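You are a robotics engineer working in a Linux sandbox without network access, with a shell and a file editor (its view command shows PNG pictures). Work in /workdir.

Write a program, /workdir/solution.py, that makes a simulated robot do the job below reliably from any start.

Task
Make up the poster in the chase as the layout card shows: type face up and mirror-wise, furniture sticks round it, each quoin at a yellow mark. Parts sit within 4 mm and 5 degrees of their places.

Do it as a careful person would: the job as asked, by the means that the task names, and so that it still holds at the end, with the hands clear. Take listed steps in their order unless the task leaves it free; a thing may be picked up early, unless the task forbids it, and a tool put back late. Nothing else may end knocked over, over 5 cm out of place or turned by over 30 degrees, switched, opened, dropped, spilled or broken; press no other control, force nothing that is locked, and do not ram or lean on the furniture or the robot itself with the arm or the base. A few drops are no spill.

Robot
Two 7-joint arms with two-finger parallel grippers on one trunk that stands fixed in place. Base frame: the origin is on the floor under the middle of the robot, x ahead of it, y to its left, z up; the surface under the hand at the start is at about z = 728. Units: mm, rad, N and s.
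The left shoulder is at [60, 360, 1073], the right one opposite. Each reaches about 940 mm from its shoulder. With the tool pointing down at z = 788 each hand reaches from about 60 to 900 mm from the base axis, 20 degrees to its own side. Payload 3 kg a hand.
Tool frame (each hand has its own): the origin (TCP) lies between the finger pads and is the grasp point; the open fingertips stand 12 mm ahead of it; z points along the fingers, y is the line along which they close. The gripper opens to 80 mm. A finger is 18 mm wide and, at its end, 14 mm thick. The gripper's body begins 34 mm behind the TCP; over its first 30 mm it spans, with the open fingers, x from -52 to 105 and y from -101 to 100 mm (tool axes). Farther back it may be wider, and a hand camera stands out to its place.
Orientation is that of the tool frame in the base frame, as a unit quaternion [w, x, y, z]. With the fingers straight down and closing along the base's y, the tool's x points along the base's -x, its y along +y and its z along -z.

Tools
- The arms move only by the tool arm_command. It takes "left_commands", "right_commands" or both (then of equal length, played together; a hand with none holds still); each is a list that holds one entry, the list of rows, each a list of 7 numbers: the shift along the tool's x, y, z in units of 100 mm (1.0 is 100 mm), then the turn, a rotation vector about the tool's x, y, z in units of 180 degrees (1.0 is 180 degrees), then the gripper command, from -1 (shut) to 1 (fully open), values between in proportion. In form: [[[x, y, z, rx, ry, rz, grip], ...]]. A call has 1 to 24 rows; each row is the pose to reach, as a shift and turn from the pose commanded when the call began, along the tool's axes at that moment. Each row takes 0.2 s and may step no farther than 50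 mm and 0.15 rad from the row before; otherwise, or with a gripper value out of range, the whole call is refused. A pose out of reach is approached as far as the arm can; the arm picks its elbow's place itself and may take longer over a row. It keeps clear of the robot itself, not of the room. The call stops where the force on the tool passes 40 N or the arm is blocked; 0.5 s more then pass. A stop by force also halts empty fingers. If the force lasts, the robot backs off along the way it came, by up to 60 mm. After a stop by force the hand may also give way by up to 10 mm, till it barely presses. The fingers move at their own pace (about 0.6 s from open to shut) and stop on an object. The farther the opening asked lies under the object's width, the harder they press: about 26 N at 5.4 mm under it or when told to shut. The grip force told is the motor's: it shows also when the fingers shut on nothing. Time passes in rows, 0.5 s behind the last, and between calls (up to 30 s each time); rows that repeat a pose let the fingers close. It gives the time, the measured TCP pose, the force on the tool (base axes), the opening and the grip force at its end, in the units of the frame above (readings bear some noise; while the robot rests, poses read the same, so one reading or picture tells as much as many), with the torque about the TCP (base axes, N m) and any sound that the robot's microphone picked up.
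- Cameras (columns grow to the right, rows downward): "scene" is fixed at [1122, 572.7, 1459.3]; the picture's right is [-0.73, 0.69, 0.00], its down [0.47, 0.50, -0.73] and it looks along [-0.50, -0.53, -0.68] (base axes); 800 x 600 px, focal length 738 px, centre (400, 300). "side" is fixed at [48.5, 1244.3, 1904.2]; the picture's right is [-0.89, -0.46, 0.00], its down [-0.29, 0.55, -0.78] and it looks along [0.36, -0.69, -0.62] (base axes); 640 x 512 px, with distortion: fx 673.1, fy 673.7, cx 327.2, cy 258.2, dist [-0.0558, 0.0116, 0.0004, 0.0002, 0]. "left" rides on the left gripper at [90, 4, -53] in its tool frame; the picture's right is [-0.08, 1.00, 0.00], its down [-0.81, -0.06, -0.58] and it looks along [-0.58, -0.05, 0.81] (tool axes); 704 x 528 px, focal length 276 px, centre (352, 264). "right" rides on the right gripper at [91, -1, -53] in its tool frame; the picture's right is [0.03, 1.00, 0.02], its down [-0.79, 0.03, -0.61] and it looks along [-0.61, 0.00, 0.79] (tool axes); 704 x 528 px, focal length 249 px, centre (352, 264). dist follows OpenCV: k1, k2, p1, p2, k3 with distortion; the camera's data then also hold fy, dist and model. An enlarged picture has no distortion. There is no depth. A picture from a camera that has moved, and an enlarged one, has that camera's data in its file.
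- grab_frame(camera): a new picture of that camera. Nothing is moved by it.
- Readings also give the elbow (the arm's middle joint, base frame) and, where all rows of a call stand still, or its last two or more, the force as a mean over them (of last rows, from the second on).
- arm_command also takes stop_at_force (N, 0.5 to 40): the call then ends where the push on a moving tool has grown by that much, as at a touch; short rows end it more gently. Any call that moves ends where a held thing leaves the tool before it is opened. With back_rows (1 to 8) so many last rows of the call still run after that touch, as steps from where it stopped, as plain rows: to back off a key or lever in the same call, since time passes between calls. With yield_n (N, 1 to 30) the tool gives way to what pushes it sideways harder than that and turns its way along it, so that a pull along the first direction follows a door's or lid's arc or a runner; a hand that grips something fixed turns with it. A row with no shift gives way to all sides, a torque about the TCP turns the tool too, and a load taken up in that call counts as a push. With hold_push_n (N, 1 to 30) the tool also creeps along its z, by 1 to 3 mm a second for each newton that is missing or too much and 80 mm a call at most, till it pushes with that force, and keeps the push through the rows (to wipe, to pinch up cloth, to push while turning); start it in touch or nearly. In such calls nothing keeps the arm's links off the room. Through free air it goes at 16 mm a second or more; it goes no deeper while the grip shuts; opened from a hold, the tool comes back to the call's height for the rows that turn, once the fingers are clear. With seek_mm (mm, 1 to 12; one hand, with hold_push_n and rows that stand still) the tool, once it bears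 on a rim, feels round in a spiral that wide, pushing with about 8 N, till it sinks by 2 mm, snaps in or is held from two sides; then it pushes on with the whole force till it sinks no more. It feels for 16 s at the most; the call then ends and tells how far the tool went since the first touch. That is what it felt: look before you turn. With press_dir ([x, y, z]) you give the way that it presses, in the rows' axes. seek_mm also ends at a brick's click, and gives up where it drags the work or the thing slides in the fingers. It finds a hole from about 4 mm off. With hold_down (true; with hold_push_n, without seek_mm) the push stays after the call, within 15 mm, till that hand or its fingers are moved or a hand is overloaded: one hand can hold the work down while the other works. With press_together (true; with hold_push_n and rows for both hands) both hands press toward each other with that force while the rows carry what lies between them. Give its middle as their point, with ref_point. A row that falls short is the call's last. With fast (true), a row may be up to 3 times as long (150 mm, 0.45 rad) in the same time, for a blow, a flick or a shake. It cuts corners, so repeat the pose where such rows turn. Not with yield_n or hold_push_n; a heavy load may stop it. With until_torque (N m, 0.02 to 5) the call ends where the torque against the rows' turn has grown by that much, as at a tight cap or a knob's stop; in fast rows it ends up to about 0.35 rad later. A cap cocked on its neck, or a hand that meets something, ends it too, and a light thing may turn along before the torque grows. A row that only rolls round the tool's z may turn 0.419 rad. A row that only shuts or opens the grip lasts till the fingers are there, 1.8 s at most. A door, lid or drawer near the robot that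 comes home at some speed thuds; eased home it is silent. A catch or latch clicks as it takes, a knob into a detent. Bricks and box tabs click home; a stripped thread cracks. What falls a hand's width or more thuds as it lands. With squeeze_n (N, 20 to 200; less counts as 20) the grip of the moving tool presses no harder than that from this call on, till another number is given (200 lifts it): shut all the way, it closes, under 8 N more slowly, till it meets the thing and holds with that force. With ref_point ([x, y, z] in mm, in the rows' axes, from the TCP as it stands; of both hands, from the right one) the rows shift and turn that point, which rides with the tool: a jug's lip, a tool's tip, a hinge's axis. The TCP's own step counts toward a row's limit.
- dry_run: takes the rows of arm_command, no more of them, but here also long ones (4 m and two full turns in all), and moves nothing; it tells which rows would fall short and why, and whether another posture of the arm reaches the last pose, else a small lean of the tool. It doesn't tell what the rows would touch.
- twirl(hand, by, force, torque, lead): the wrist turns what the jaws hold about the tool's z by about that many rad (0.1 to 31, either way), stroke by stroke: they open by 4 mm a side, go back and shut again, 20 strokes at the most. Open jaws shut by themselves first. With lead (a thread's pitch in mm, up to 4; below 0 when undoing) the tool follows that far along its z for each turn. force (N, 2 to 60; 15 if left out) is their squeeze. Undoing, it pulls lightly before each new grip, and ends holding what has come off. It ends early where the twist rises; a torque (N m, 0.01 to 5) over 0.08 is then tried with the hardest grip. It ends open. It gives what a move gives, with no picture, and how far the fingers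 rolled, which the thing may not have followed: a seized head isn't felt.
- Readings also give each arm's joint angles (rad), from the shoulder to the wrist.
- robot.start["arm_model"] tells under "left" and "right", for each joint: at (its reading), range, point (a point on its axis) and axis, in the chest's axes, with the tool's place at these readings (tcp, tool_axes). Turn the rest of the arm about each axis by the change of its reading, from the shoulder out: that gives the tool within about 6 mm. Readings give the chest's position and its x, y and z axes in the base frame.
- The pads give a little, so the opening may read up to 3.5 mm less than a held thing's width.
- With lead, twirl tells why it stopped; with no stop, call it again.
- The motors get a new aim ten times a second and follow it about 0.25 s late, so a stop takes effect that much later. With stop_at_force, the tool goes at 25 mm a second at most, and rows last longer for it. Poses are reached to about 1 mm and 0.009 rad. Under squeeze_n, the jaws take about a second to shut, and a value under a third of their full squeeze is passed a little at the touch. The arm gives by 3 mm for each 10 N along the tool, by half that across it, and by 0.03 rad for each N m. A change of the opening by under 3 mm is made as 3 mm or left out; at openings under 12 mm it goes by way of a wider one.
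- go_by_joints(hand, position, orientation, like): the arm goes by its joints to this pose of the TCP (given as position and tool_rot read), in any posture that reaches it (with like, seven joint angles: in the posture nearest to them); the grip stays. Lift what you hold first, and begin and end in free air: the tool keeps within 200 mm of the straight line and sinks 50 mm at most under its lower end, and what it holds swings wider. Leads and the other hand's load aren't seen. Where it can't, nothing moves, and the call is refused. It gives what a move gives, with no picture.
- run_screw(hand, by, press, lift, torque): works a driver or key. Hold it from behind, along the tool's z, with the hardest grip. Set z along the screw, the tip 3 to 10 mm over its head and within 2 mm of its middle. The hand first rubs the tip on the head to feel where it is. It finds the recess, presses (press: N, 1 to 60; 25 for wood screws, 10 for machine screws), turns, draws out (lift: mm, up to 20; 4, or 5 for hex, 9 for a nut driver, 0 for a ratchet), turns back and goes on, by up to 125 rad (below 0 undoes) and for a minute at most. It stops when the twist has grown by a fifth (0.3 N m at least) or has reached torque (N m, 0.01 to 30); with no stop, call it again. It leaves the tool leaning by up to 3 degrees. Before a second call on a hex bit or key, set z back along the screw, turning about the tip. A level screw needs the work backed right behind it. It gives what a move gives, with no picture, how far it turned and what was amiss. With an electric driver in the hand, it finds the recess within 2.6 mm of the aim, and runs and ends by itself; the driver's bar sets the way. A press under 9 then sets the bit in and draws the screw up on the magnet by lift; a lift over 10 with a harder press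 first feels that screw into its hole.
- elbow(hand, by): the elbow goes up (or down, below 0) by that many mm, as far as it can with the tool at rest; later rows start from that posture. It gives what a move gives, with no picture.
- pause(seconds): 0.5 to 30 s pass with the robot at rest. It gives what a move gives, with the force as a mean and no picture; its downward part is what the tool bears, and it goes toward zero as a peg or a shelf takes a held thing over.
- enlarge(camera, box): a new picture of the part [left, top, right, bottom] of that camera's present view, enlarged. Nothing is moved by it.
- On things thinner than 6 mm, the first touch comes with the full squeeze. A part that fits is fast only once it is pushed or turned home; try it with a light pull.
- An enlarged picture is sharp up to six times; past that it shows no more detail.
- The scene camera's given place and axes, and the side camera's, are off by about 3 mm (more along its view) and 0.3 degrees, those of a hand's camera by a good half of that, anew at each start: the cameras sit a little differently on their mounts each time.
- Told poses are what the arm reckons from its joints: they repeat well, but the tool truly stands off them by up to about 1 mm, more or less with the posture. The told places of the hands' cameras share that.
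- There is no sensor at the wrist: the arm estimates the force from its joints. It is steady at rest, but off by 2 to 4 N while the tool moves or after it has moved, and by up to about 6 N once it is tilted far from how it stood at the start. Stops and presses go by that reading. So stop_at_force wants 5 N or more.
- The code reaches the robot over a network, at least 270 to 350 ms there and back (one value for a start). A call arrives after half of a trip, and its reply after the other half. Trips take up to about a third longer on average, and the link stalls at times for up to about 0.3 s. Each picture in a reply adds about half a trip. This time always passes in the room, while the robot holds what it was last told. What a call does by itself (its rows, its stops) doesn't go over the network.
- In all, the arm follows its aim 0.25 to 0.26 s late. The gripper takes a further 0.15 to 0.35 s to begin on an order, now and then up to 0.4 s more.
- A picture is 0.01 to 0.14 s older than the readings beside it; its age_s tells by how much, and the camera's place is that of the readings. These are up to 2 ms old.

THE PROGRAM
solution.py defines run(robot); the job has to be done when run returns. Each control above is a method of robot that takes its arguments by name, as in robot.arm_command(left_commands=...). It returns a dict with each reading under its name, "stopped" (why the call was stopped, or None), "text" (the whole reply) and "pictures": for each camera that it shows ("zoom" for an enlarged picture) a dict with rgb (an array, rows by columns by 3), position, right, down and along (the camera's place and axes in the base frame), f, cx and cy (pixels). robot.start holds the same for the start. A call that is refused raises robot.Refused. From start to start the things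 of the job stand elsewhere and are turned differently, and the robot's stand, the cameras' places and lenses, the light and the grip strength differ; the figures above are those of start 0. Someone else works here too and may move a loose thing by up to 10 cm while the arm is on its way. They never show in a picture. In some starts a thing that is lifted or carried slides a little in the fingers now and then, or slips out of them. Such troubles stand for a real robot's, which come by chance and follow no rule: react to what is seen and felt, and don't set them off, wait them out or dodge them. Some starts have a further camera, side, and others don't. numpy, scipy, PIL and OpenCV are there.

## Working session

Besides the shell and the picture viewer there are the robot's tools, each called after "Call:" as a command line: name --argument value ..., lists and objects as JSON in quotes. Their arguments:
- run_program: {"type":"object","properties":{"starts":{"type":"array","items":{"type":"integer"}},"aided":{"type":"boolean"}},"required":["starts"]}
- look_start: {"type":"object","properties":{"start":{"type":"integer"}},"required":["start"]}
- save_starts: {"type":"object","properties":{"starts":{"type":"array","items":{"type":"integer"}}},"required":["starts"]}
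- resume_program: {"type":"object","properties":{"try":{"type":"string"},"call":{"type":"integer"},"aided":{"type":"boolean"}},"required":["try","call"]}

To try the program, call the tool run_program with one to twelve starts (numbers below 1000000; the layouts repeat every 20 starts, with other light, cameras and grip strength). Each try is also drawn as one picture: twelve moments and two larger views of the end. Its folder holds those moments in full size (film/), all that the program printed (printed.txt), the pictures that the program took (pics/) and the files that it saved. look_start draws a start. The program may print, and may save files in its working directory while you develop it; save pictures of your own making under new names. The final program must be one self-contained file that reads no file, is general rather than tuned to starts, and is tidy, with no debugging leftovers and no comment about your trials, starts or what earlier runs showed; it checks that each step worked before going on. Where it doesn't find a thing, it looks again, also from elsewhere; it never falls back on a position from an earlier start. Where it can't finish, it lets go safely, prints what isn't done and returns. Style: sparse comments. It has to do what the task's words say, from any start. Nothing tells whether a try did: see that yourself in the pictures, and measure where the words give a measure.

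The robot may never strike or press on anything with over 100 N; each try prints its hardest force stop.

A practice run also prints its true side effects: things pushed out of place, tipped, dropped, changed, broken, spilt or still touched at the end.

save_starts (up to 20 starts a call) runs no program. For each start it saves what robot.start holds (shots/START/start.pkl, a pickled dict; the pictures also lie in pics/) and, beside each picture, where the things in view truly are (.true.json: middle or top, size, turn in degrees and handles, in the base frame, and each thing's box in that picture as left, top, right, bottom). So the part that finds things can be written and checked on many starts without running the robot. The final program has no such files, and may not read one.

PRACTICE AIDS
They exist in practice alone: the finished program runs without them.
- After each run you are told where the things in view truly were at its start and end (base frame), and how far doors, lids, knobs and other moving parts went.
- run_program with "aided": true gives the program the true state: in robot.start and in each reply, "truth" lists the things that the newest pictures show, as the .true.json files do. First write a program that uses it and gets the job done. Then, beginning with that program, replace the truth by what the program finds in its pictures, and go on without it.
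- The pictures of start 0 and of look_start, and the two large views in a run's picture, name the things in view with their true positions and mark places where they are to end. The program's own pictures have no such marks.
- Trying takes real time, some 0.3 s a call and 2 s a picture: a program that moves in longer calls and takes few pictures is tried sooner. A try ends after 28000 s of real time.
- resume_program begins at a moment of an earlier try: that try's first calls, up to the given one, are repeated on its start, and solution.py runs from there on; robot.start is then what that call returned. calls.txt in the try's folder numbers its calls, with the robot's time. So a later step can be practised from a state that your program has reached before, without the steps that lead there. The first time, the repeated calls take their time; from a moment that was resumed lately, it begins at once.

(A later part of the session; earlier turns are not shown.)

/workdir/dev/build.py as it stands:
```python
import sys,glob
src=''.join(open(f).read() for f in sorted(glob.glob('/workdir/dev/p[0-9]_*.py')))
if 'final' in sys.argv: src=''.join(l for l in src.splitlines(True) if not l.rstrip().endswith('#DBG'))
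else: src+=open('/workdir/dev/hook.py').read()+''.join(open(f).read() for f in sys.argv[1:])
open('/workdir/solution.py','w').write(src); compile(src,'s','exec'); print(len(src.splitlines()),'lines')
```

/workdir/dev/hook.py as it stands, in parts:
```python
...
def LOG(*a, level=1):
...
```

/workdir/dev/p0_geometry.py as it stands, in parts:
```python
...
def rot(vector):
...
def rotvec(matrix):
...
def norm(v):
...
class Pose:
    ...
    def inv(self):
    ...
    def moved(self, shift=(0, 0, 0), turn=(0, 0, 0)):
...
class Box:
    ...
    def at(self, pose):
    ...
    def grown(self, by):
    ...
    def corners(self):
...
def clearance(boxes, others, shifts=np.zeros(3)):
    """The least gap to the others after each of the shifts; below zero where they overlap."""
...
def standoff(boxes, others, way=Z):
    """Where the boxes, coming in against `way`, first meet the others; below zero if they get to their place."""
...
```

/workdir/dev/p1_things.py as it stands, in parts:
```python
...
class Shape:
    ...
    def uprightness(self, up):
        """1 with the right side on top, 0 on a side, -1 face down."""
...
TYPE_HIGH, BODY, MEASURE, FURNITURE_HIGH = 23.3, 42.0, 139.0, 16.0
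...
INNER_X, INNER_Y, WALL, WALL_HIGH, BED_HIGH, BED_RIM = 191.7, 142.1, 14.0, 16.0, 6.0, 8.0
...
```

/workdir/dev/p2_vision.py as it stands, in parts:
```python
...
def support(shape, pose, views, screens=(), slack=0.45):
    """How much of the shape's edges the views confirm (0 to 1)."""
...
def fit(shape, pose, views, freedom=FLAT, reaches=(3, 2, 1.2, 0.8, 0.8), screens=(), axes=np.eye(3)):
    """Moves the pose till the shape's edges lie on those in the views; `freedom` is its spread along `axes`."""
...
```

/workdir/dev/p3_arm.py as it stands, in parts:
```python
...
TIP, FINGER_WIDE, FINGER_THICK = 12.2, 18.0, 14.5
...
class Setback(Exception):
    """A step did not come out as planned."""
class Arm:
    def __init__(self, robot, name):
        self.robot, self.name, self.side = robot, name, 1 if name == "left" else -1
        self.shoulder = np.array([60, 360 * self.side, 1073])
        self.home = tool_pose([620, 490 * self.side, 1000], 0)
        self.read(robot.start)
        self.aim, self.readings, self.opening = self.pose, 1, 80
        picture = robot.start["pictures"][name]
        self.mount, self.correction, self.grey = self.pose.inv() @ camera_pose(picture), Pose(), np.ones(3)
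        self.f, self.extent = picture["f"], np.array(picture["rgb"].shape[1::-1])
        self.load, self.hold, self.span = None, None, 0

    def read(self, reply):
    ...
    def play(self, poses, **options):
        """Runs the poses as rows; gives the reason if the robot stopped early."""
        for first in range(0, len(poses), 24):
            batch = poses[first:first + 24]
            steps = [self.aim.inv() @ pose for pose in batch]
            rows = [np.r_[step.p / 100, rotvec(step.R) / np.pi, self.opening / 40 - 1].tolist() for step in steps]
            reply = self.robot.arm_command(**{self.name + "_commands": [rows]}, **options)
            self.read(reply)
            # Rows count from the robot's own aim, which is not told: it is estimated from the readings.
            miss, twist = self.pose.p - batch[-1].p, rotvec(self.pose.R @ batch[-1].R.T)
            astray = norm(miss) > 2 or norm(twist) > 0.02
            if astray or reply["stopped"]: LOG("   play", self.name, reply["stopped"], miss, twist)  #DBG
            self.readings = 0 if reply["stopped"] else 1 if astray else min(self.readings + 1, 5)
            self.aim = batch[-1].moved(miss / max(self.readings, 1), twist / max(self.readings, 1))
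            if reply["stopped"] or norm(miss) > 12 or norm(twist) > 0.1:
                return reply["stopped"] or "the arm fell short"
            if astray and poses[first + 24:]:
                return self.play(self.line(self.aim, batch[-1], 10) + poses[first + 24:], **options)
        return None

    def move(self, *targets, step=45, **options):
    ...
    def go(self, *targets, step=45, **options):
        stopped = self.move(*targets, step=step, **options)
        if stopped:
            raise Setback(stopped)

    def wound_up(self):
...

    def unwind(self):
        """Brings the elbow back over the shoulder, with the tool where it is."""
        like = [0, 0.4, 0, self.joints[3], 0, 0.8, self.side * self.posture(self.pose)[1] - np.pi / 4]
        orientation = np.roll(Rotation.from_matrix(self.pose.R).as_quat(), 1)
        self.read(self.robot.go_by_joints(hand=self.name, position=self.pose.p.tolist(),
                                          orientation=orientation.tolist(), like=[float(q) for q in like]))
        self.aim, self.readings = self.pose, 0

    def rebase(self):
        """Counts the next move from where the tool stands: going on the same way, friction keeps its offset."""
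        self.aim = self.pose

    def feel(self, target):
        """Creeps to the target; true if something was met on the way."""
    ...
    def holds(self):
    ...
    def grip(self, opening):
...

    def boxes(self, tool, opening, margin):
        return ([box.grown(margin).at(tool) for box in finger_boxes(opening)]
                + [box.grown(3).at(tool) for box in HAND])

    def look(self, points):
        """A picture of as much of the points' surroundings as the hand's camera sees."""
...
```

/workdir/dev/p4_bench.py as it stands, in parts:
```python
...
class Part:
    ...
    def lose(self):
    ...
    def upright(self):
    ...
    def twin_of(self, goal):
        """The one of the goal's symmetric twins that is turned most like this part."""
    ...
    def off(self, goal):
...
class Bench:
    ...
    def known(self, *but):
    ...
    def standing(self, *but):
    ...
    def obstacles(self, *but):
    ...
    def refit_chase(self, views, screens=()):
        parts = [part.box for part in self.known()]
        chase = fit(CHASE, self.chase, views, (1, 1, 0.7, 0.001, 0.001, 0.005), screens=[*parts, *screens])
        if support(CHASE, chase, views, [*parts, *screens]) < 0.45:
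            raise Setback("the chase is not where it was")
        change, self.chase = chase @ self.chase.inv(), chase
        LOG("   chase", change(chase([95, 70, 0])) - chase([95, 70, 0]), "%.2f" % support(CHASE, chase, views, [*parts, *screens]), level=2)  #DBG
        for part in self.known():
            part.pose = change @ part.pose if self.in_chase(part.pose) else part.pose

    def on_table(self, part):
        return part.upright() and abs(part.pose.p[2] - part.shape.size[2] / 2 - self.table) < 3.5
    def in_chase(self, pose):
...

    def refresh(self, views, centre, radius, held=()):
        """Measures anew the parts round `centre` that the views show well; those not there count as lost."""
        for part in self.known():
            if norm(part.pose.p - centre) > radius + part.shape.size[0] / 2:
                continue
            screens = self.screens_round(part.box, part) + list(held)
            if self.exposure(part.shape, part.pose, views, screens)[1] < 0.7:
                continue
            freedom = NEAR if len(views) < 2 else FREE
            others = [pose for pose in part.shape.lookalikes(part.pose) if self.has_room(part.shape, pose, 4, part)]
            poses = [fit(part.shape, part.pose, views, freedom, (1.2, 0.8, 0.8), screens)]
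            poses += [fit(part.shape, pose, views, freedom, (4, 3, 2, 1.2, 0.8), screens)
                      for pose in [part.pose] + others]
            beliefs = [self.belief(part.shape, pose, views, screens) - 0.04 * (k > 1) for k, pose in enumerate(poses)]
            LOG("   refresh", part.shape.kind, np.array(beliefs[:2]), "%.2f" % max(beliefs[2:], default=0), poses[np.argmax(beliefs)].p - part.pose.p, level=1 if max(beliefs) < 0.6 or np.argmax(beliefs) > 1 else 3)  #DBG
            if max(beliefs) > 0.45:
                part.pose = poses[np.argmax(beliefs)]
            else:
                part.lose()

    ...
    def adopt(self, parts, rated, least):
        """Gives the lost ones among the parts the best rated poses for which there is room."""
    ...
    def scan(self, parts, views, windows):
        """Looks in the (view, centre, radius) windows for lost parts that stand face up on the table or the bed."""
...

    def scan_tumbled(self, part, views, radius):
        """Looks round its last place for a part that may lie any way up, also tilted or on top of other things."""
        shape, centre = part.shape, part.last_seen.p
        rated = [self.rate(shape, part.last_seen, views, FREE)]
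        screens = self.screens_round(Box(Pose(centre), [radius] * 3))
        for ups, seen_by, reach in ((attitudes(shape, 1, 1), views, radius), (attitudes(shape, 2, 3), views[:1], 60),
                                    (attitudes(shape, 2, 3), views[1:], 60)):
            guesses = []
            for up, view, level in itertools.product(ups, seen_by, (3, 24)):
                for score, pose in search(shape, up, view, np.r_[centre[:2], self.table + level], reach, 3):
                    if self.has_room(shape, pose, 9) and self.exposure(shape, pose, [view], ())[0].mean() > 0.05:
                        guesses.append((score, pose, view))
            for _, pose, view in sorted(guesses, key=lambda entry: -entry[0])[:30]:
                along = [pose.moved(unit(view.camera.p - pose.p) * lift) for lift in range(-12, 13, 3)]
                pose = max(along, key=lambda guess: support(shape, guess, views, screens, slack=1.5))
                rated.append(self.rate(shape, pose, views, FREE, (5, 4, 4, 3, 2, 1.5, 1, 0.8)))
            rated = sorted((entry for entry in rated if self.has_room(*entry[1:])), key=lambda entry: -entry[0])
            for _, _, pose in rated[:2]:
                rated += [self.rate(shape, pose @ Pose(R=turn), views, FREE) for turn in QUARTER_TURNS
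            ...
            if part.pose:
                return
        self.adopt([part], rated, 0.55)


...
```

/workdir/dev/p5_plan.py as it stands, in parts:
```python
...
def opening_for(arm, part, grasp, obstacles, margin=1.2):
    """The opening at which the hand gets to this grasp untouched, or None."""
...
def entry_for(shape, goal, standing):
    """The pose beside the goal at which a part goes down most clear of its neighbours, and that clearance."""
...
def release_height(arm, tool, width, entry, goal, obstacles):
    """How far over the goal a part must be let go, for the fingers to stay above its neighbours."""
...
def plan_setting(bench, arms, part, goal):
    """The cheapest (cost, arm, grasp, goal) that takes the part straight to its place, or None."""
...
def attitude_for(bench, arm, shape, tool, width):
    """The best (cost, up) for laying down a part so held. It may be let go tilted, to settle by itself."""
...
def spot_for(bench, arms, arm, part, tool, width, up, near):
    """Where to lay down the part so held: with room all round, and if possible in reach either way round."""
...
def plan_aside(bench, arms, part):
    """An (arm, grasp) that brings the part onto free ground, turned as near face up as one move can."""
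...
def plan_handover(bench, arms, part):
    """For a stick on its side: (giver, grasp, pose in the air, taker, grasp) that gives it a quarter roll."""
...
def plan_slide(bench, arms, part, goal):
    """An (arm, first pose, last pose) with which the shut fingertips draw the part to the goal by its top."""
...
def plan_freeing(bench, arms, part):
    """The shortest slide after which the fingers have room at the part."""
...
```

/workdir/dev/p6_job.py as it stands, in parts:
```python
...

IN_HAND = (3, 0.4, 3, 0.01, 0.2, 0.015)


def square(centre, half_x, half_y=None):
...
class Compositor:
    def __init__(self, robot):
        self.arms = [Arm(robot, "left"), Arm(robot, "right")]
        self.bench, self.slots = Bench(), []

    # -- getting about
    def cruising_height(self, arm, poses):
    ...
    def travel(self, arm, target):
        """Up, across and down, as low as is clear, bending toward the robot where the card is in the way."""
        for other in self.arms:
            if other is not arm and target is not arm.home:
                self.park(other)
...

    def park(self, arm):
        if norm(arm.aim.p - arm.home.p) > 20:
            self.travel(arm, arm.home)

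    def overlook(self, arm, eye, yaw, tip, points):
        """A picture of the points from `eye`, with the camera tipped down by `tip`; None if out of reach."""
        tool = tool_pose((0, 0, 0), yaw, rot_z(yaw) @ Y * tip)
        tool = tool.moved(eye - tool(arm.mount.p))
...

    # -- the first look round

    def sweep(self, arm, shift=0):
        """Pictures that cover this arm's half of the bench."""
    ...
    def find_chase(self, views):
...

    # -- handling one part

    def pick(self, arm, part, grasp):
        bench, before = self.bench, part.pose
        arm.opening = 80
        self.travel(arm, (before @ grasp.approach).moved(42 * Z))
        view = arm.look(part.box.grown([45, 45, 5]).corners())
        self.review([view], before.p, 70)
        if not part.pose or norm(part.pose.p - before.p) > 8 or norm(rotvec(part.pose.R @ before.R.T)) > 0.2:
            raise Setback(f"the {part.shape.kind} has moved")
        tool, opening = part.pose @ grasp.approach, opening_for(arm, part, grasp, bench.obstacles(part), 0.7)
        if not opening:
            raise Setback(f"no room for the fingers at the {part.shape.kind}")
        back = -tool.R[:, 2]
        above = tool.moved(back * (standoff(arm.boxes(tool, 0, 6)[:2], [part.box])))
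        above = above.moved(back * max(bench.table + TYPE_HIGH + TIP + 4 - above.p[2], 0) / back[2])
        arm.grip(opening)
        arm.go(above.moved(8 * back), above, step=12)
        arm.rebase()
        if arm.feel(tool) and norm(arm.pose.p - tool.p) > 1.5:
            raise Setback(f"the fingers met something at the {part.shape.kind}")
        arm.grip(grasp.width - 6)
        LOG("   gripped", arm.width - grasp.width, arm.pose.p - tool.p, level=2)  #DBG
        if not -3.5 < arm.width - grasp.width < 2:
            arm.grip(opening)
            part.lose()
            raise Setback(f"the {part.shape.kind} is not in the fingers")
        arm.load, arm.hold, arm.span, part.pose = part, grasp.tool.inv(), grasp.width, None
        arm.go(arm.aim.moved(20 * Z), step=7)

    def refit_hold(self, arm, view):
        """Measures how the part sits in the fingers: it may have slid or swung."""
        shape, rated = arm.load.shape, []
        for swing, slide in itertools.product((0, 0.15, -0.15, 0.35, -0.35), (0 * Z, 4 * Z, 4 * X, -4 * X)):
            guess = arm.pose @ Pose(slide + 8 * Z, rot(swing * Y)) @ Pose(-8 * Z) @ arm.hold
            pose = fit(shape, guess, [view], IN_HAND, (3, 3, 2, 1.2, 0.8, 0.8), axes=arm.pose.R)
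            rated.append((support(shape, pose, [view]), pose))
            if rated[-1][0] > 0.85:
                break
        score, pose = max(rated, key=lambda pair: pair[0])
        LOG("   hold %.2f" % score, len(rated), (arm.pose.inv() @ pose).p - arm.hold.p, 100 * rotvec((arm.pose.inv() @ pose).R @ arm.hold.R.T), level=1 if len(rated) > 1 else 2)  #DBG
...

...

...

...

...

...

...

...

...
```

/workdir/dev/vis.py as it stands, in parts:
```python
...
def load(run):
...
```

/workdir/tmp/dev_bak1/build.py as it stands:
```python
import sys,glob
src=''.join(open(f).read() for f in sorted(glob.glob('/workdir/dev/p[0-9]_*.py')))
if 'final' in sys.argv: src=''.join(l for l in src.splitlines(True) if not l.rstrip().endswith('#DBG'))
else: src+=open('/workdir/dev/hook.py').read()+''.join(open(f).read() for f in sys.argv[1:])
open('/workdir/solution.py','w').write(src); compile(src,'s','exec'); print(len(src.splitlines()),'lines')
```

```bash
cd /workdir && python3 - <<'EOF'
def sub(f,a,b):
    s=open(f).read(); assert s.count(a)==1,(f,a,s.count(a)); open(f,'w').write(s.replace(a,b))
f='dev/p6_job.py'
sub(f,'''        self.arms = [Arm(robot, "left"), Arm(robot, "right")]
        self.bench, self.slots = Bench(), []
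''','''        self.arms, self.mishaps = [Arm(robot, "left"), Arm(robot, "right")], (Setback, robot.Refused)
        self.bench, self.slots = Bench(), []
        self.tries, self.in_doubt = collections.Counter(), False
''')
sub(f,'''            if other is not arm and target is not arm.home:''','''            if other is not arm and not other.load and target is not arm.home:''')
sub(f,'''            self.travel(arm, arm.home)
''','''            self.travel(arm, arm.home)
        if arm.wound_up():
            LOG("unwind", arm.name, arm.joints)  #DBG
            arm.unwind()
''')
sub(f,'''    # -- the first look round
''','''    def look_round(self, centre, radius, height=200):
        """Pictures of the surroundings of `centre` from three sides."""
        centre, views = np.r_[centre[:2], self.bench.table + 10], []
        arm = min(self.arms, key=lambda arm: norm(centre - arm.shoulder) + 0.3 * norm(centre - arm.aim.p))
        for x, y in ((-30, 100), (-110, 0), (-30, -100)):
            eyes = ((centre + [x - back, y * arm.side, height], 0.25 - back / 400) for back in (0, 50, 100, 160))
            looks = (self.overlook(arm, eye, 0, tip, square(centre, radius)) for eye, tip in eyes)
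            views += itertools.islice(filter(None, looks), 1)
        if not views:
            raise Setback("no hand can look there")
        return views

    # -- the first look round
''')
s=open(f).read()
s=s[:s.index('    # -- handling one part')]+'''    # -- handling one part

    def pick(self, arm, part, grasp):
        bench, before = self.bench, part.pose
        if arm.wound_up():
            self.park(arm)
        arm.opening = 80
        self.travel(arm, (before @ grasp.approach).moved(42 * Z))
        self.review([arm.look(part.box.grown([45, 45, 5]).corners())], before.p, 70)
        if not part.pose or norm(part.pose.p - before.p) > 8 or norm(rotvec(part.pose.R @ before.R.T)) > 0.2:
            raise Setback(f"the {part.shape.kind} has moved")
        part.failed.append(grasp)
        tool, opening = part.pose @ grasp.approach, opening_for(arm, part, grasp, bench.obstacles(part), 0.5)
        if not opening:
            raise Setback(f"no room for the fingers at the {part.shape.kind}")
        back = -tool.R[:, 2]
        above = tool.moved(back * (standoff(arm.boxes(tool, 0, 6)[:2], [part.box], back)))
        above = above.moved(back * max(bench.table + TYPE_HIGH + TIP + 4 - above.p[2], 0) / back[2])
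        arm.grip(opening)
        arm.go(above.moved(8 * back), above, step=12)
        arm.rebase()
        if arm.feel(tool) and norm(arm.pose.p - tool.p) > 1.5:
            part.lose()
            raise Setback(f"the fingers met something at the {part.shape.kind}")
        if not arm.clasp(grasp.width):
            arm.grip(opening)
            part.lose()
            raise Setback(f"the {part.shape.kind} is not in the fingers")
        LOG("   gripped", arm.width - grasp.width, arm.pose.p - tool.p, level=2)  #DBG
        arm.load, arm.hold, part.pose = part, grasp.tool.inv(), None
        arm.go(arm.aim.moved(20 * Z), step=7)
        part.failed.clear()

    def refit_hold(self, arm, view):
        """Measures how the part sits in the fingers: it may have slid or swung."""
        shape, rated = arm.load.shape, []
        for swing, slide in itertools.product((0, 0.15, -0.15, 0.35, -0.35), (0 * Z, 4 * Z, 4 * X, -4 * X)):
            guess = arm.pose @ Pose(slide + 8 * Z, rot(swing * Y)) @ Pose(-8 * Z) @ arm.hold
            pose = fit(shape, guess, [view], IN_HAND, (3, 3, 2, 1.2, 0.8, 0.8), axes=arm.pose.R)
            rated.append((support(shape, pose, [view]), pose))
            if rated[-1][0] > 0.85:
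                break
        score, pose = max(rated, key=lambda pair: pair[0])
        LOG("   hold %.2f" % score, len(rated), (arm.pose.inv() @ pose).p - arm.hold.p, 100 * rotvec((arm.pose.inv() @ pose).R @ arm.hold.R.T), level=1 if len(rated) > 1 else 2)  #DBG
        if score < 0.5 or not arm.holds():
            raise Setback(f"the {shape.kind} is not seen in the fingers")
        arm.hold = arm.pose.inv() @ pose

    def hover(self, arm, goal):
        """Carries the part over the goal and measures both in one picture; gives the goal as seen from there."""
        bench, box, chase = self.bench, arm.load.shape.box, self.bench.chase
        tool = goal @ arm.hold.inv()
        self.travel(arm, tool.moved((self.cruising_height(arm, [tool]) - tool.p[2]) * Z))
        view = arm.look(np.vstack([box.grown(10).at(arm.pose @ arm.hold).corners(), square(goal.p, 70)]))
        self.refit_hold(arm, view)
        if bench.in_chase(goal) and not bench.refit_chase([view], [box.grown(1).at(arm.pose @ arm.hold)]):
            raise Setback("the chase is not where it was")
        return bench.chase @ chase.inv() @ goal

    def lower(self, arm, pose):
        """Lets the held part down to the pose; false if it catches on the way."""
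        tool = pose @ arm.hold.inv()
        boxes = [arm.load.shape.box.grown(4).at(pose)] + arm.boxes(tool, arm.span, 3)
        clear = max(standoff(boxes, self.bench.obstacles()), 3)
        arm.go(tool.moved(max(arm.aim.p[2] - tool.p[2], clear + 6) * Z), step=10)
        arm.go(tool.moved((clear + 6) * Z), tool.moved(clear * Z), step=4)
        arm.rebase()
        return not arm.feel(tool) or arm.pose.p[2] < tool.p[2] + 1.5

    def set_down(self, arm, goal, pushes=()):
        """Puts the held part at the goal, pushing it up to its neighbours in the given chase directions."""
        bench, part = self.bench, arm.load
        for aside in (0, 0.6, -0.6, 1.2, -1.2):
            goal = self.hover(arm, goal)
            entry, gap = entry_for(part.shape, goal, bench.standing())
            height = release_height(arm, arm.hold.inv(), arm.span, entry, goal, bench.obstacles())
            LOG("   entry", (entry.p - goal.p) @ bench.chase.R, "gap %.1f height %.1f" % (gap, height), level=2)  #DBG
            if gap < -0.3 or height > 20:
                raise Setback(f"no way in for the {part.shape.kind}")
            entry = entry.moved(bench.chase.R @ [aside, -aside, height])
            if self.lower(arm, entry):
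                break
            LOG("   caught", aside, arm.pose(arm.hold.p) - entry.p)  #DBG
        else:
            raise Setback(f"the {part.shape.kind} does not go down")
        tool = entry @ arm.hold.inv()
        for push in pushes:
            way = bench.chase.R @ push
            tool = tool.moved((goal.p - entry.p) @ way * way)
            arm.go(tool.moved(1.7 * way), tool.moved(1.7 * way), tool.moved(0.3 * way), step=1.2)
        part.pose, arm.load = (arm.pose @ arm.hold).moved(-height * Z), None
        arm.grip(arm.span + 4)
        self.withdraw(arm, part)

    def withdraw(self, arm, part):
        """Lifts the hand off the part and checks how it and its neighbours lie."""
        arm.go(arm.aim.moved(20 * Z), step=7)
        arm.opening = 80
        arm.go(arm.aim.moved(35 * Z), step=12)
        view = arm.look(np.vstack([part.box.grown(20).corners(), square(part.pose.p, 80)]))
        if self.bench.in_chase(part.pose):
            self.bench.refit_chase([view])
        self.review([view], part.pose.p, 80)

    def review(self, views, centre, radius):
        """Measures the parts round `centre`, and looks close by for those that are gone."""
        before = self.bench.known()
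        self.bench.refresh(views, centre, radius)
        for part in before:
            if not part.pose:
                self.bench.scan([part], views, [(view, part.last_seen.p, 40) for view in views])

    # -- putting things right

    def lay_aside(self, arm):
        bench, part, tool = self.bench, arm.load, arm.hold.inv()
        up = attitude_for(bench, arm, part.shape, tool, arm.span)[1]
        pose = spot_for(bench, self.arms, arm, part, tool, arm.span, up, arm.pose @ arm.hold)
        LOG("   aside", part.shape.kind, up, pose and pose.p)  #DBG
        if not pose:
            raise Setback(f"no free place for the {part.shape.kind}")
        self.set_down(arm, pose)
        self.tries[self.lay_aside, arm] = 0
        self.review(self.look_round(pose.p, 100), pose.p, 30)

    def let_go(self, arm):
        """Lowers the held part onto whatever is under it."""
        arm.feel(arm.aim.moved((self.bench.table + TIP - arm.aim.p[2]) * Z))
        arm.unload()
        arm.grip(arm.span + 6)
        arm.go(arm.aim.moved(55 * Z), step=10)

    def hand_over(self, part, giver, first, pose, taker, second):
        self.pick(giver, part, first)
        self.travel(giver, pose @ first.tool)
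        self.refit_hold(giver, giver.look(part.shape.box.grown(30).at(pose).corners()))
        tool = giver.pose @ giver.hold @ second.tool
        taker.opening = 80
        try:
            self.travel(taker, tool.moved([0, 180 * taker.side, 90]))
            taker.go(tool @ Pose(-45 * Z), step=15)
            view = taker.look(part.shape.box.grown(30).at(pose).corners())
            tool = fit(part.shape, giver.pose @ giver.hold, [view], (2, 2, 2, 0.02, 0.02, 0.02),
                       screens=giver.boxes(giver.pose, giver.width, 1)) @ second.tool
            LOG("   handover", tool.p - (giver.pose @ giver.hold @ second.tool).p)  #DBG
            taker.grip(second.width + 16)
            if taker.feel(tool) or not taker.clasp(second.width):
                taker.grip(second.width + 16)
                raise Setback(f"the {part.shape.kind} was not handed over")
            giver.load, taker.load, taker.hold = None, part, second.tool.inv()
            giver.grip(first.width + 16)
        finally:
            free = giver if taker.load else taker
            free.move(free.aim @ Pose(-45 * Z), free.aim.moved([0, 180 * free.side, 90]), step=12)
            self.park(free)

    def slide(self, part, arm, first, last):
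        arm.opening = 0
        self.travel(arm, first.moved(25 * Z))
        arm.go(first.moved(6 * Z), step=5)
        arm.rebase()
        if not arm.feel(first.moved(-5 * Z)):
            part.lose()
            raise Setback(f"the {part.shape.kind} was not felt")
        press, part.pose = (arm.pose.p[2] - first.p[2] - 1.2) * Z, last @ first.inv() @ part.pose
        LOG("   slide", part.shape.kind, last.p - first.p, press[2])  #DBG
        arm.move(first.moved(press), last.moved(press), last.moved(press), step=2)
        self.withdraw(arm, part)

    def rearrange(self, part):
        """Brings a part that is in the way, has toppled or can't be gripped a step nearer to standing free."""
        bench, arms = self.bench, self.arms
        rolled = part.shape.size[0] == MEASURE and part.shape.uprightness(part.pose.R[2]) < 0.7
        if rolled and (plan := plan_handover(bench, arms, part)):
            return self.hand_over(part, *plan)
        for other in sorted(self.loose(), key=lambda other: clearance([part.box], [other.box]) + 30 * (other is not part)):
            if clearance([part.box], [other.box]) > 25:
                break
            if plan := plan_aside(bench, arms, other):
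                return self.pick(plan[0], other, plan[1])
            if plan := plan_freeing(bench, arms, other):
                return self.slide(other, *plan)
        part.lose()
        raise Setback(f"no way to take hold of the {part.shape.kind}")

    def hunt(self, part):
        bench, turn = self.bench, self.tries[self.hunt, part]
        if part.last_seen:
            views = self.look_round(part.last_seen.p, 170, (200, 160, 260)[(turn - 1) % 3])
            bench.scan_tumbled(part, views, 130, 0.68 if turn == 1 else 0.55)
            self.review(views, part.last_seen.p, 110)
        for arm in self.arms:
            if not part.pose and (turn > 1 or not part.last_seen):
                self.scan(self.sweep(arm, (0, -70, 70)[turn % 3]))
        if part.pose:
            self.tries[self.hunt, part] = 0

    def recover(self):
        for arm in self.arms:
            if arm.load and not arm.holds():
                arm.unload()
            if arm.aim.p[2] < self.bench.table + 75:
                arm.move(arm.aim.moved(40 * Z), step=8)
            if arm.cramped:
                arm.move(arm.aim.moved((arm.home.p[2] - arm.aim.p[2]) * (Z - 0.2 * X)), step=22)
                arm.unwind()

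    # -- the forme

    def occupant(self, slot, distance=3.2, angle=0.06):
        place = self.bench.chase @ slot.place
        for part in self.bench.known():
            if part.shape is slot.shape and part.upright() and np.less(part.off(place), (distance, angle)).all():
                return part
        return None

    def open_slots(self):
        return [slot for slot in self.slots if not self.occupant(slot)]

    def loose(self):
        return self.bench.known(*map(self.occupant, self.slots))

    def crowding(self, slot):
        """The filled slots whose parts leave too little room in this one."""
        filled = [other for other in self.slots if self.occupant(other)]
        entry, gap = entry_for(slot.shape, self.bench.chase @ slot.packed, self.bench.standing(*self.loose()))
        return [other for other in filled if gap < 0.35 + 0.2 * self.tries[self.fill, slot]
                and clearance([slot.shape.box.at(entry)], [self.occupant(other).box]) < gap + 0.4]

    def nudge(self, slot):
        bench, part = self.bench, self.occupant(slot, *NEARLY)
        goal = part.twin_of(bench.chase @ slot.packed.moved(1.5 * sum(slot.pushes)))
        plan = plan_slide(bench, self.arms, part, goal.moved(0.15 * (goal.p - part.pose.p)))
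        if not plan:
            raise Setback(f"no room for the fingers on the {slot.name}")
        self.slide(part, *plan)

    def fill(self, slot):
        bench, goal = self.bench, self.bench.chase @ slot.packed
        parts = [part for part in self.loose() if part.shape is slot.shape]
        parts = [part for part in parts if not bench.on_table(part)] or parts
        if entry_for(slot.shape, goal, bench.standing(*parts))[1] < -0.3:
            raise Setback(f"no room for the {slot.name}")
        plans = [(plan, part) for part in parts if (plan := plan_setting(bench, self.arms, part, goal))]
        if not plans:
            return self.rearrange(parts[self.tries[self.fill, slot] % len(parts)])
        (cost, arm, grasp, goal), part = min(plans, key=lambda entry: entry[0][0])
        LOG(slot.name, arm.name, "cost %.1f" % cost, grasp.tool.p, part.pose.p.round(), level=2)  #DBG
        self.pick(arm, part, grasp)
        self.set_down(arm, goal, slot.pushes)
        LOG("   set", slot.name, part.pose and (bench.chase.inv()(part.pose.p) - slot.packed.p), part.pose and "%.3f" % part.off(goal)[1], level=2)  #DBG

    def inspect(self):
        middle = self.bench.chase([INNER_X / 2, INNER_Y / 2, 0])
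        views = self.look_round(middle, 140, 170)
        if not self.bench.refit_chase(views):
            self.find_chase(views)
        self.review(views, middle, 130)

    def chores(self):
        """What is left to do, the most pressing first, each as (tries allowed, action, its arguments...)."""
        bench, loose = self.bench, self.loose()
        for arm in self.arms:
            if arm.load:
                yield from ((2, self.lay_aside, arm), (np.inf, self.let_go, arm))
        lost = [part for part in bench.parts if not part.pose]
        yield from ((1, self.hunt, part) for part in lost)
        if self.in_doubt:
            yield 20, self.inspect
        yield from ((3, self.nudge, slot) for slot in self.open_slots() if self.occupant(slot, *NEARLY))
        slots = [slot for slot in self.open_slots()
                 if self.tries[self.fill, slot] < 8 and any(part.shape is slot.shape for part in loose)]
        strays = sorted((part for part in loose if not bench.on_table(part)), key=lambda part: -part.pose.p[2])
        if [part.shape for part in strays] != [slot.shape for slot in slots[:1]]:
            yield from ((6, self.rearrange, part) for part in strays)
        yield from ((4, self.hunt, part) for part in lost)
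        for slot in slots[:1]:
            yield from ((2, self.nudge, other) for other in self.crowding(slot))
            yield np.inf, self.fill, slot

    def attempt(self, action, *arguments):
        try:
            action(*arguments)
        except self.mishaps as mishap:
            print(f"Setback: {mishap}")
            LOG("SETBACK", str(mishap)[:90])  #DBG
            return False
        return True

    def work(self):
        surveyed = self.attempt(self.survey)
        for _ in range(150 * surveyed):
            chore = next((chore[1:] for chore in self.chores() if self.tries[chore[1:]] < chore[0]), None)
            if not chore:
                break
            self.tries[chore] += 1
            LOG("CHORE", chore[0].__name__, [getattr(a, "name", None) or a.shape.kind for a in chore[1:]], self.tries[chore], level=1 + (chore[0] == self.fill and self.tries[chore] == 1))  #DBG
            done = self.attempt(*chore)
            self.in_doubt = chore[0] != self.inspect and (self.in_doubt or not done or not self.open_slots())
            if not done:
                self.attempt(self.recover)
        self.attempt(self.recover)
        for arm in self.arms:
            if arm.load:
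                self.attempt(self.let_go, arm)
            self.attempt(self.park, arm)
        left = [slot.name for slot in self.open_slots()] if surveyed else ["the whole forme"]
        print("Not done: " + ", ".join(left) if left else "The forme is made up.")
        LOG("open", left)  #DBG


def run(robot):
    Compositor(robot).work()
'''
open(f,'w').write(s)
sub(f,'IN_HAND = (3, 0.4, 3, 0.01, 0.2, 0.015)\n','IN_HAND = (3, 0.4, 3, 0.01, 0.2, 0.015)\nNEARLY = (14, 0.3)\n')
f='dev/p4_bench.py'
sub(f,'''            raise Setback("the chase is not where it was")
''','''            return False
''')
sub(f,'''if self.in_chase(part.pose) else part.pose
''','''if self.in_chase(part.pose) else part.pose
        return True
''')
sub(f,'def scan_tumbled(self, part, views, radius):','def scan_tumbled(self, part, views, radius, least):')
sub(f,'self.adopt([part], rated, 0.55)','self.adopt([part], rated, least)')
sub(f,'def refresh(self, views, centre, radius, held=()):','def refresh(self, views, centre, radius):')
sub(f,' + list(held)','')
f='dev/p3_arm.py'
sub(f,'''        if stopped:
            raise Setback(stopped)
''','''        if stopped or self.load and not self.holds():
            raise Setback(stopped or "the part slipped")
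''')
sub(f,'''                return reply["stopped"] or "the arm fell short"''','''                self.cramped = not reply["stopped"]
                return reply["stopped"] or "the arm fell short"''')
sub(f,'self.aim, self.readings, self.opening = self.pose, 1, 80','self.aim, self.readings, self.opening, self.cramped = self.pose, 1, 80, False')
s=open(f).read()
a=s.index('    def unwind(self):'); b=s.index('    def rebase')
s=s[:a]+'''    def unwind(self):
        """Goes home by the joints, which brings the elbow back over the shoulder."""
        self.cramped, like = False, [0.23 * self.side, 0.3, 0.0, 2.0, 0.0, 0.8, 0.23 * self.side]
        self.read(self.robot.go_by_joints(hand=self.name, position=self.home.p.tolist(),
                                          orientation=[0.0, 0.0, 1.0, 0.0], like=like))
        self.aim, self.readings = self.pose, 0

'''+s[b:]
open(f,'w').write(s)
sub(f,'''    def boxes(self, tool''','''    def clasp(self, width):
        self.span = width
        self.grip(width - 6)
        return -3.5 < self.width - width < 2

    def unload(self):
        self.load.last_seen, self.load = self.pose @ self.hold, None

    def boxes(self, tool''')
EOF
cat > tmp/j.py <<'EOF'
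import pickle,sys,numpy as np
np.set_printoptions(precision=2,suppress=True,linewidth=200)
C,L,e=pickle.load(open('runs/008_start2/log.pkl','rb'))
for n in range(0,45,2):
    r=C[n][2]
    for h in ('left','right'):
        if h+'_position' in r and h+'_commands' in C[n][1] or n==0: print(n,h,np.array(r[h+'_position']),np.array(r[h+'_joint angles']))
for j in C[0][2]['arm_model']['left']['joints'] if 'joints' in C[0][2]['arm_model']['left'] else [C[0][2]['arm_model']['left']]: print(j)
print(C[0][2]['arm_model']['right'])
EOF
python3 tmp/j.py
```

```text
0 left [ 477.6  210.4 1050.4] [ 0.18 -0.29  0.16  2.44  0.05  0.99  0.3 ]
0 right [ 484.9 -230.3 1013.9] [ 0.16 -0.24  0.14  2.49  0.04  0.89  0.27]
2 right [ 619.6 -490.1 1000.1] [-0.09  0.15 -0.14  2.06  0.03  0.92 -0.25]
12 right [ 538.9 -384.   991.3] [ 0.02  0.15 -0.06  2.04 -0.01  1.4  -0.04]
14 right [ 695.6 -384.2 1016.7] [ 0.01  0.37 -0.05  1.69  0.01  1.18 -0.05]
16 right [ 695.7 -114.2 1016. ] [ 0.3   0.52  0.08  1.46 -0.01  1.26  0.37]
18 right [ 538.9 -114.2  991.5] [0.29 0.3  0.14 1.84 0.14 1.42 0.38]
20 right [ 674.5    5.5 1035.2] [ 0.53  0.38  0.04  1.77 -0.41  0.65  0.85]
30 right [581.  -51.9 756.3] [ 0.2   0.73  0.33  1.95 -0.43  0.53 -0.79]
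32 right [ 621.  -489.9 1000.5] [-0.27  0.16  0.04  2.05 -0.01  0.93 -0.23]
40 left [581.4 -50.4 756.6] [ 0.38  0.85  0.31  1.7  -0.39  0.65 -0.63]
42 left [ 619.1  489.6 1001.3] [-0.21  0.15 -0.02  2.06  0.    0.93 -0.23]
{'at': [0.18099, -0.29147, 0.15673, 2.43997, 0.05376, 0.98995, 0.30142], 'range': [[-2.86234, 2.86234], [-1.72788, 1.72788], [-2.86234, 2.86234], [0.10472, 3.03687], [-2.86234, 2.86234], [-0.57596, 3.12414], [-3.64774, 2.07694]], 'point': [[60.0, 360.0, 0.0], [60.0, 360.0, 0.0], [-29.3, 376.3, 302.7], [45.1, 349.6, 326.1], [393.6, 236.5, 184.4], [393.6, 236.5, 184.4], [477.6, 210.4, 77.4]], 'axis': [[0.0, 0.0, -1.0], [0.18, 0.9837, 0.0], [0.2826, -0.0517, -0.9578], [0.3249, 0.9447, 0.0448], [-0.7984, 0.2485, 0.5485], [0.2971, 0.9548, -0.0001], [-0.0003, 0.0002, 1.0]], 'slides': [False, False, False, False, False, False, False], 'tcp': [477.6, 210.4, -22.6], 'tool_axes': [[-1.0, 0.0003, -0.0003], [0.0003, 1.0, -0.0002], [0.0003, -0.0002, -1.0]]}
{'at': [0.15813, -0.23894, 0.13648, 2.49198, 0.04276, 0.88523, 0.26599], 'range': [[-2.86234, 2.86234], [-1.72788, 1.72788], [-2.86234, 2.86234], [0.10472, 3.03687], [-2.86234, 2.86234], [-0.57596, 3.12414], [-3.64774, 2.07694]], 'point': [[60.0, -360.0, 0.0], [60.0, -360.0, 0.0], [-13.8, -371.8, 307.0], [62.8, -348.2, 326.4], [399.5, -253.5, 147.6], [399.5, -253.5, 147.6], [484.6, -230.4, 40.8]], 'axis': [[0.0, 0.0, 1.0], [-0.1574, 0.9875, 0.0], [-0.2337, -0.0372, 0.9716], [-0.2865, 0.9575, -0.0322], [0.7481, 0.2026, -0.6319], [-0.2606, 0.9654, 0.001], [0.0013, 0.0014, -1.0]], 'slides': [False, False, False, False, False, False, False], 'tcp': [484.7, -230.2, -59.2], 'tool_axes': [[-1.0, 0.0023, -0.0013], [0.0023, 1.0, 0.0014], [0.0013, 0.0014, -1.0]]}
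```

```bash
cd /workdir && sed -i 's/\[0.23 \* self.side, 0.3, 0.0, 2.0, 0.0, 0.8, 0.23 \* self.side\]/[-0.23, 0.15, 0.0, 2.06, 0.0, 0.93, -0.23]/' dev/p3_arm.py && sed -i 's/LOG("   play", self.name, reply\["stopped"\], miss, twist)/LOG("   play", self.name, reply["stopped"] and reply["stopped"].split(":")[1][:45], miss, twist, level=1 if reply["stopped"] or norm(miss) > 4 else 2)/' dev/p3_arm.py && python3 dev/build.py
```

```text
1595 lines
```

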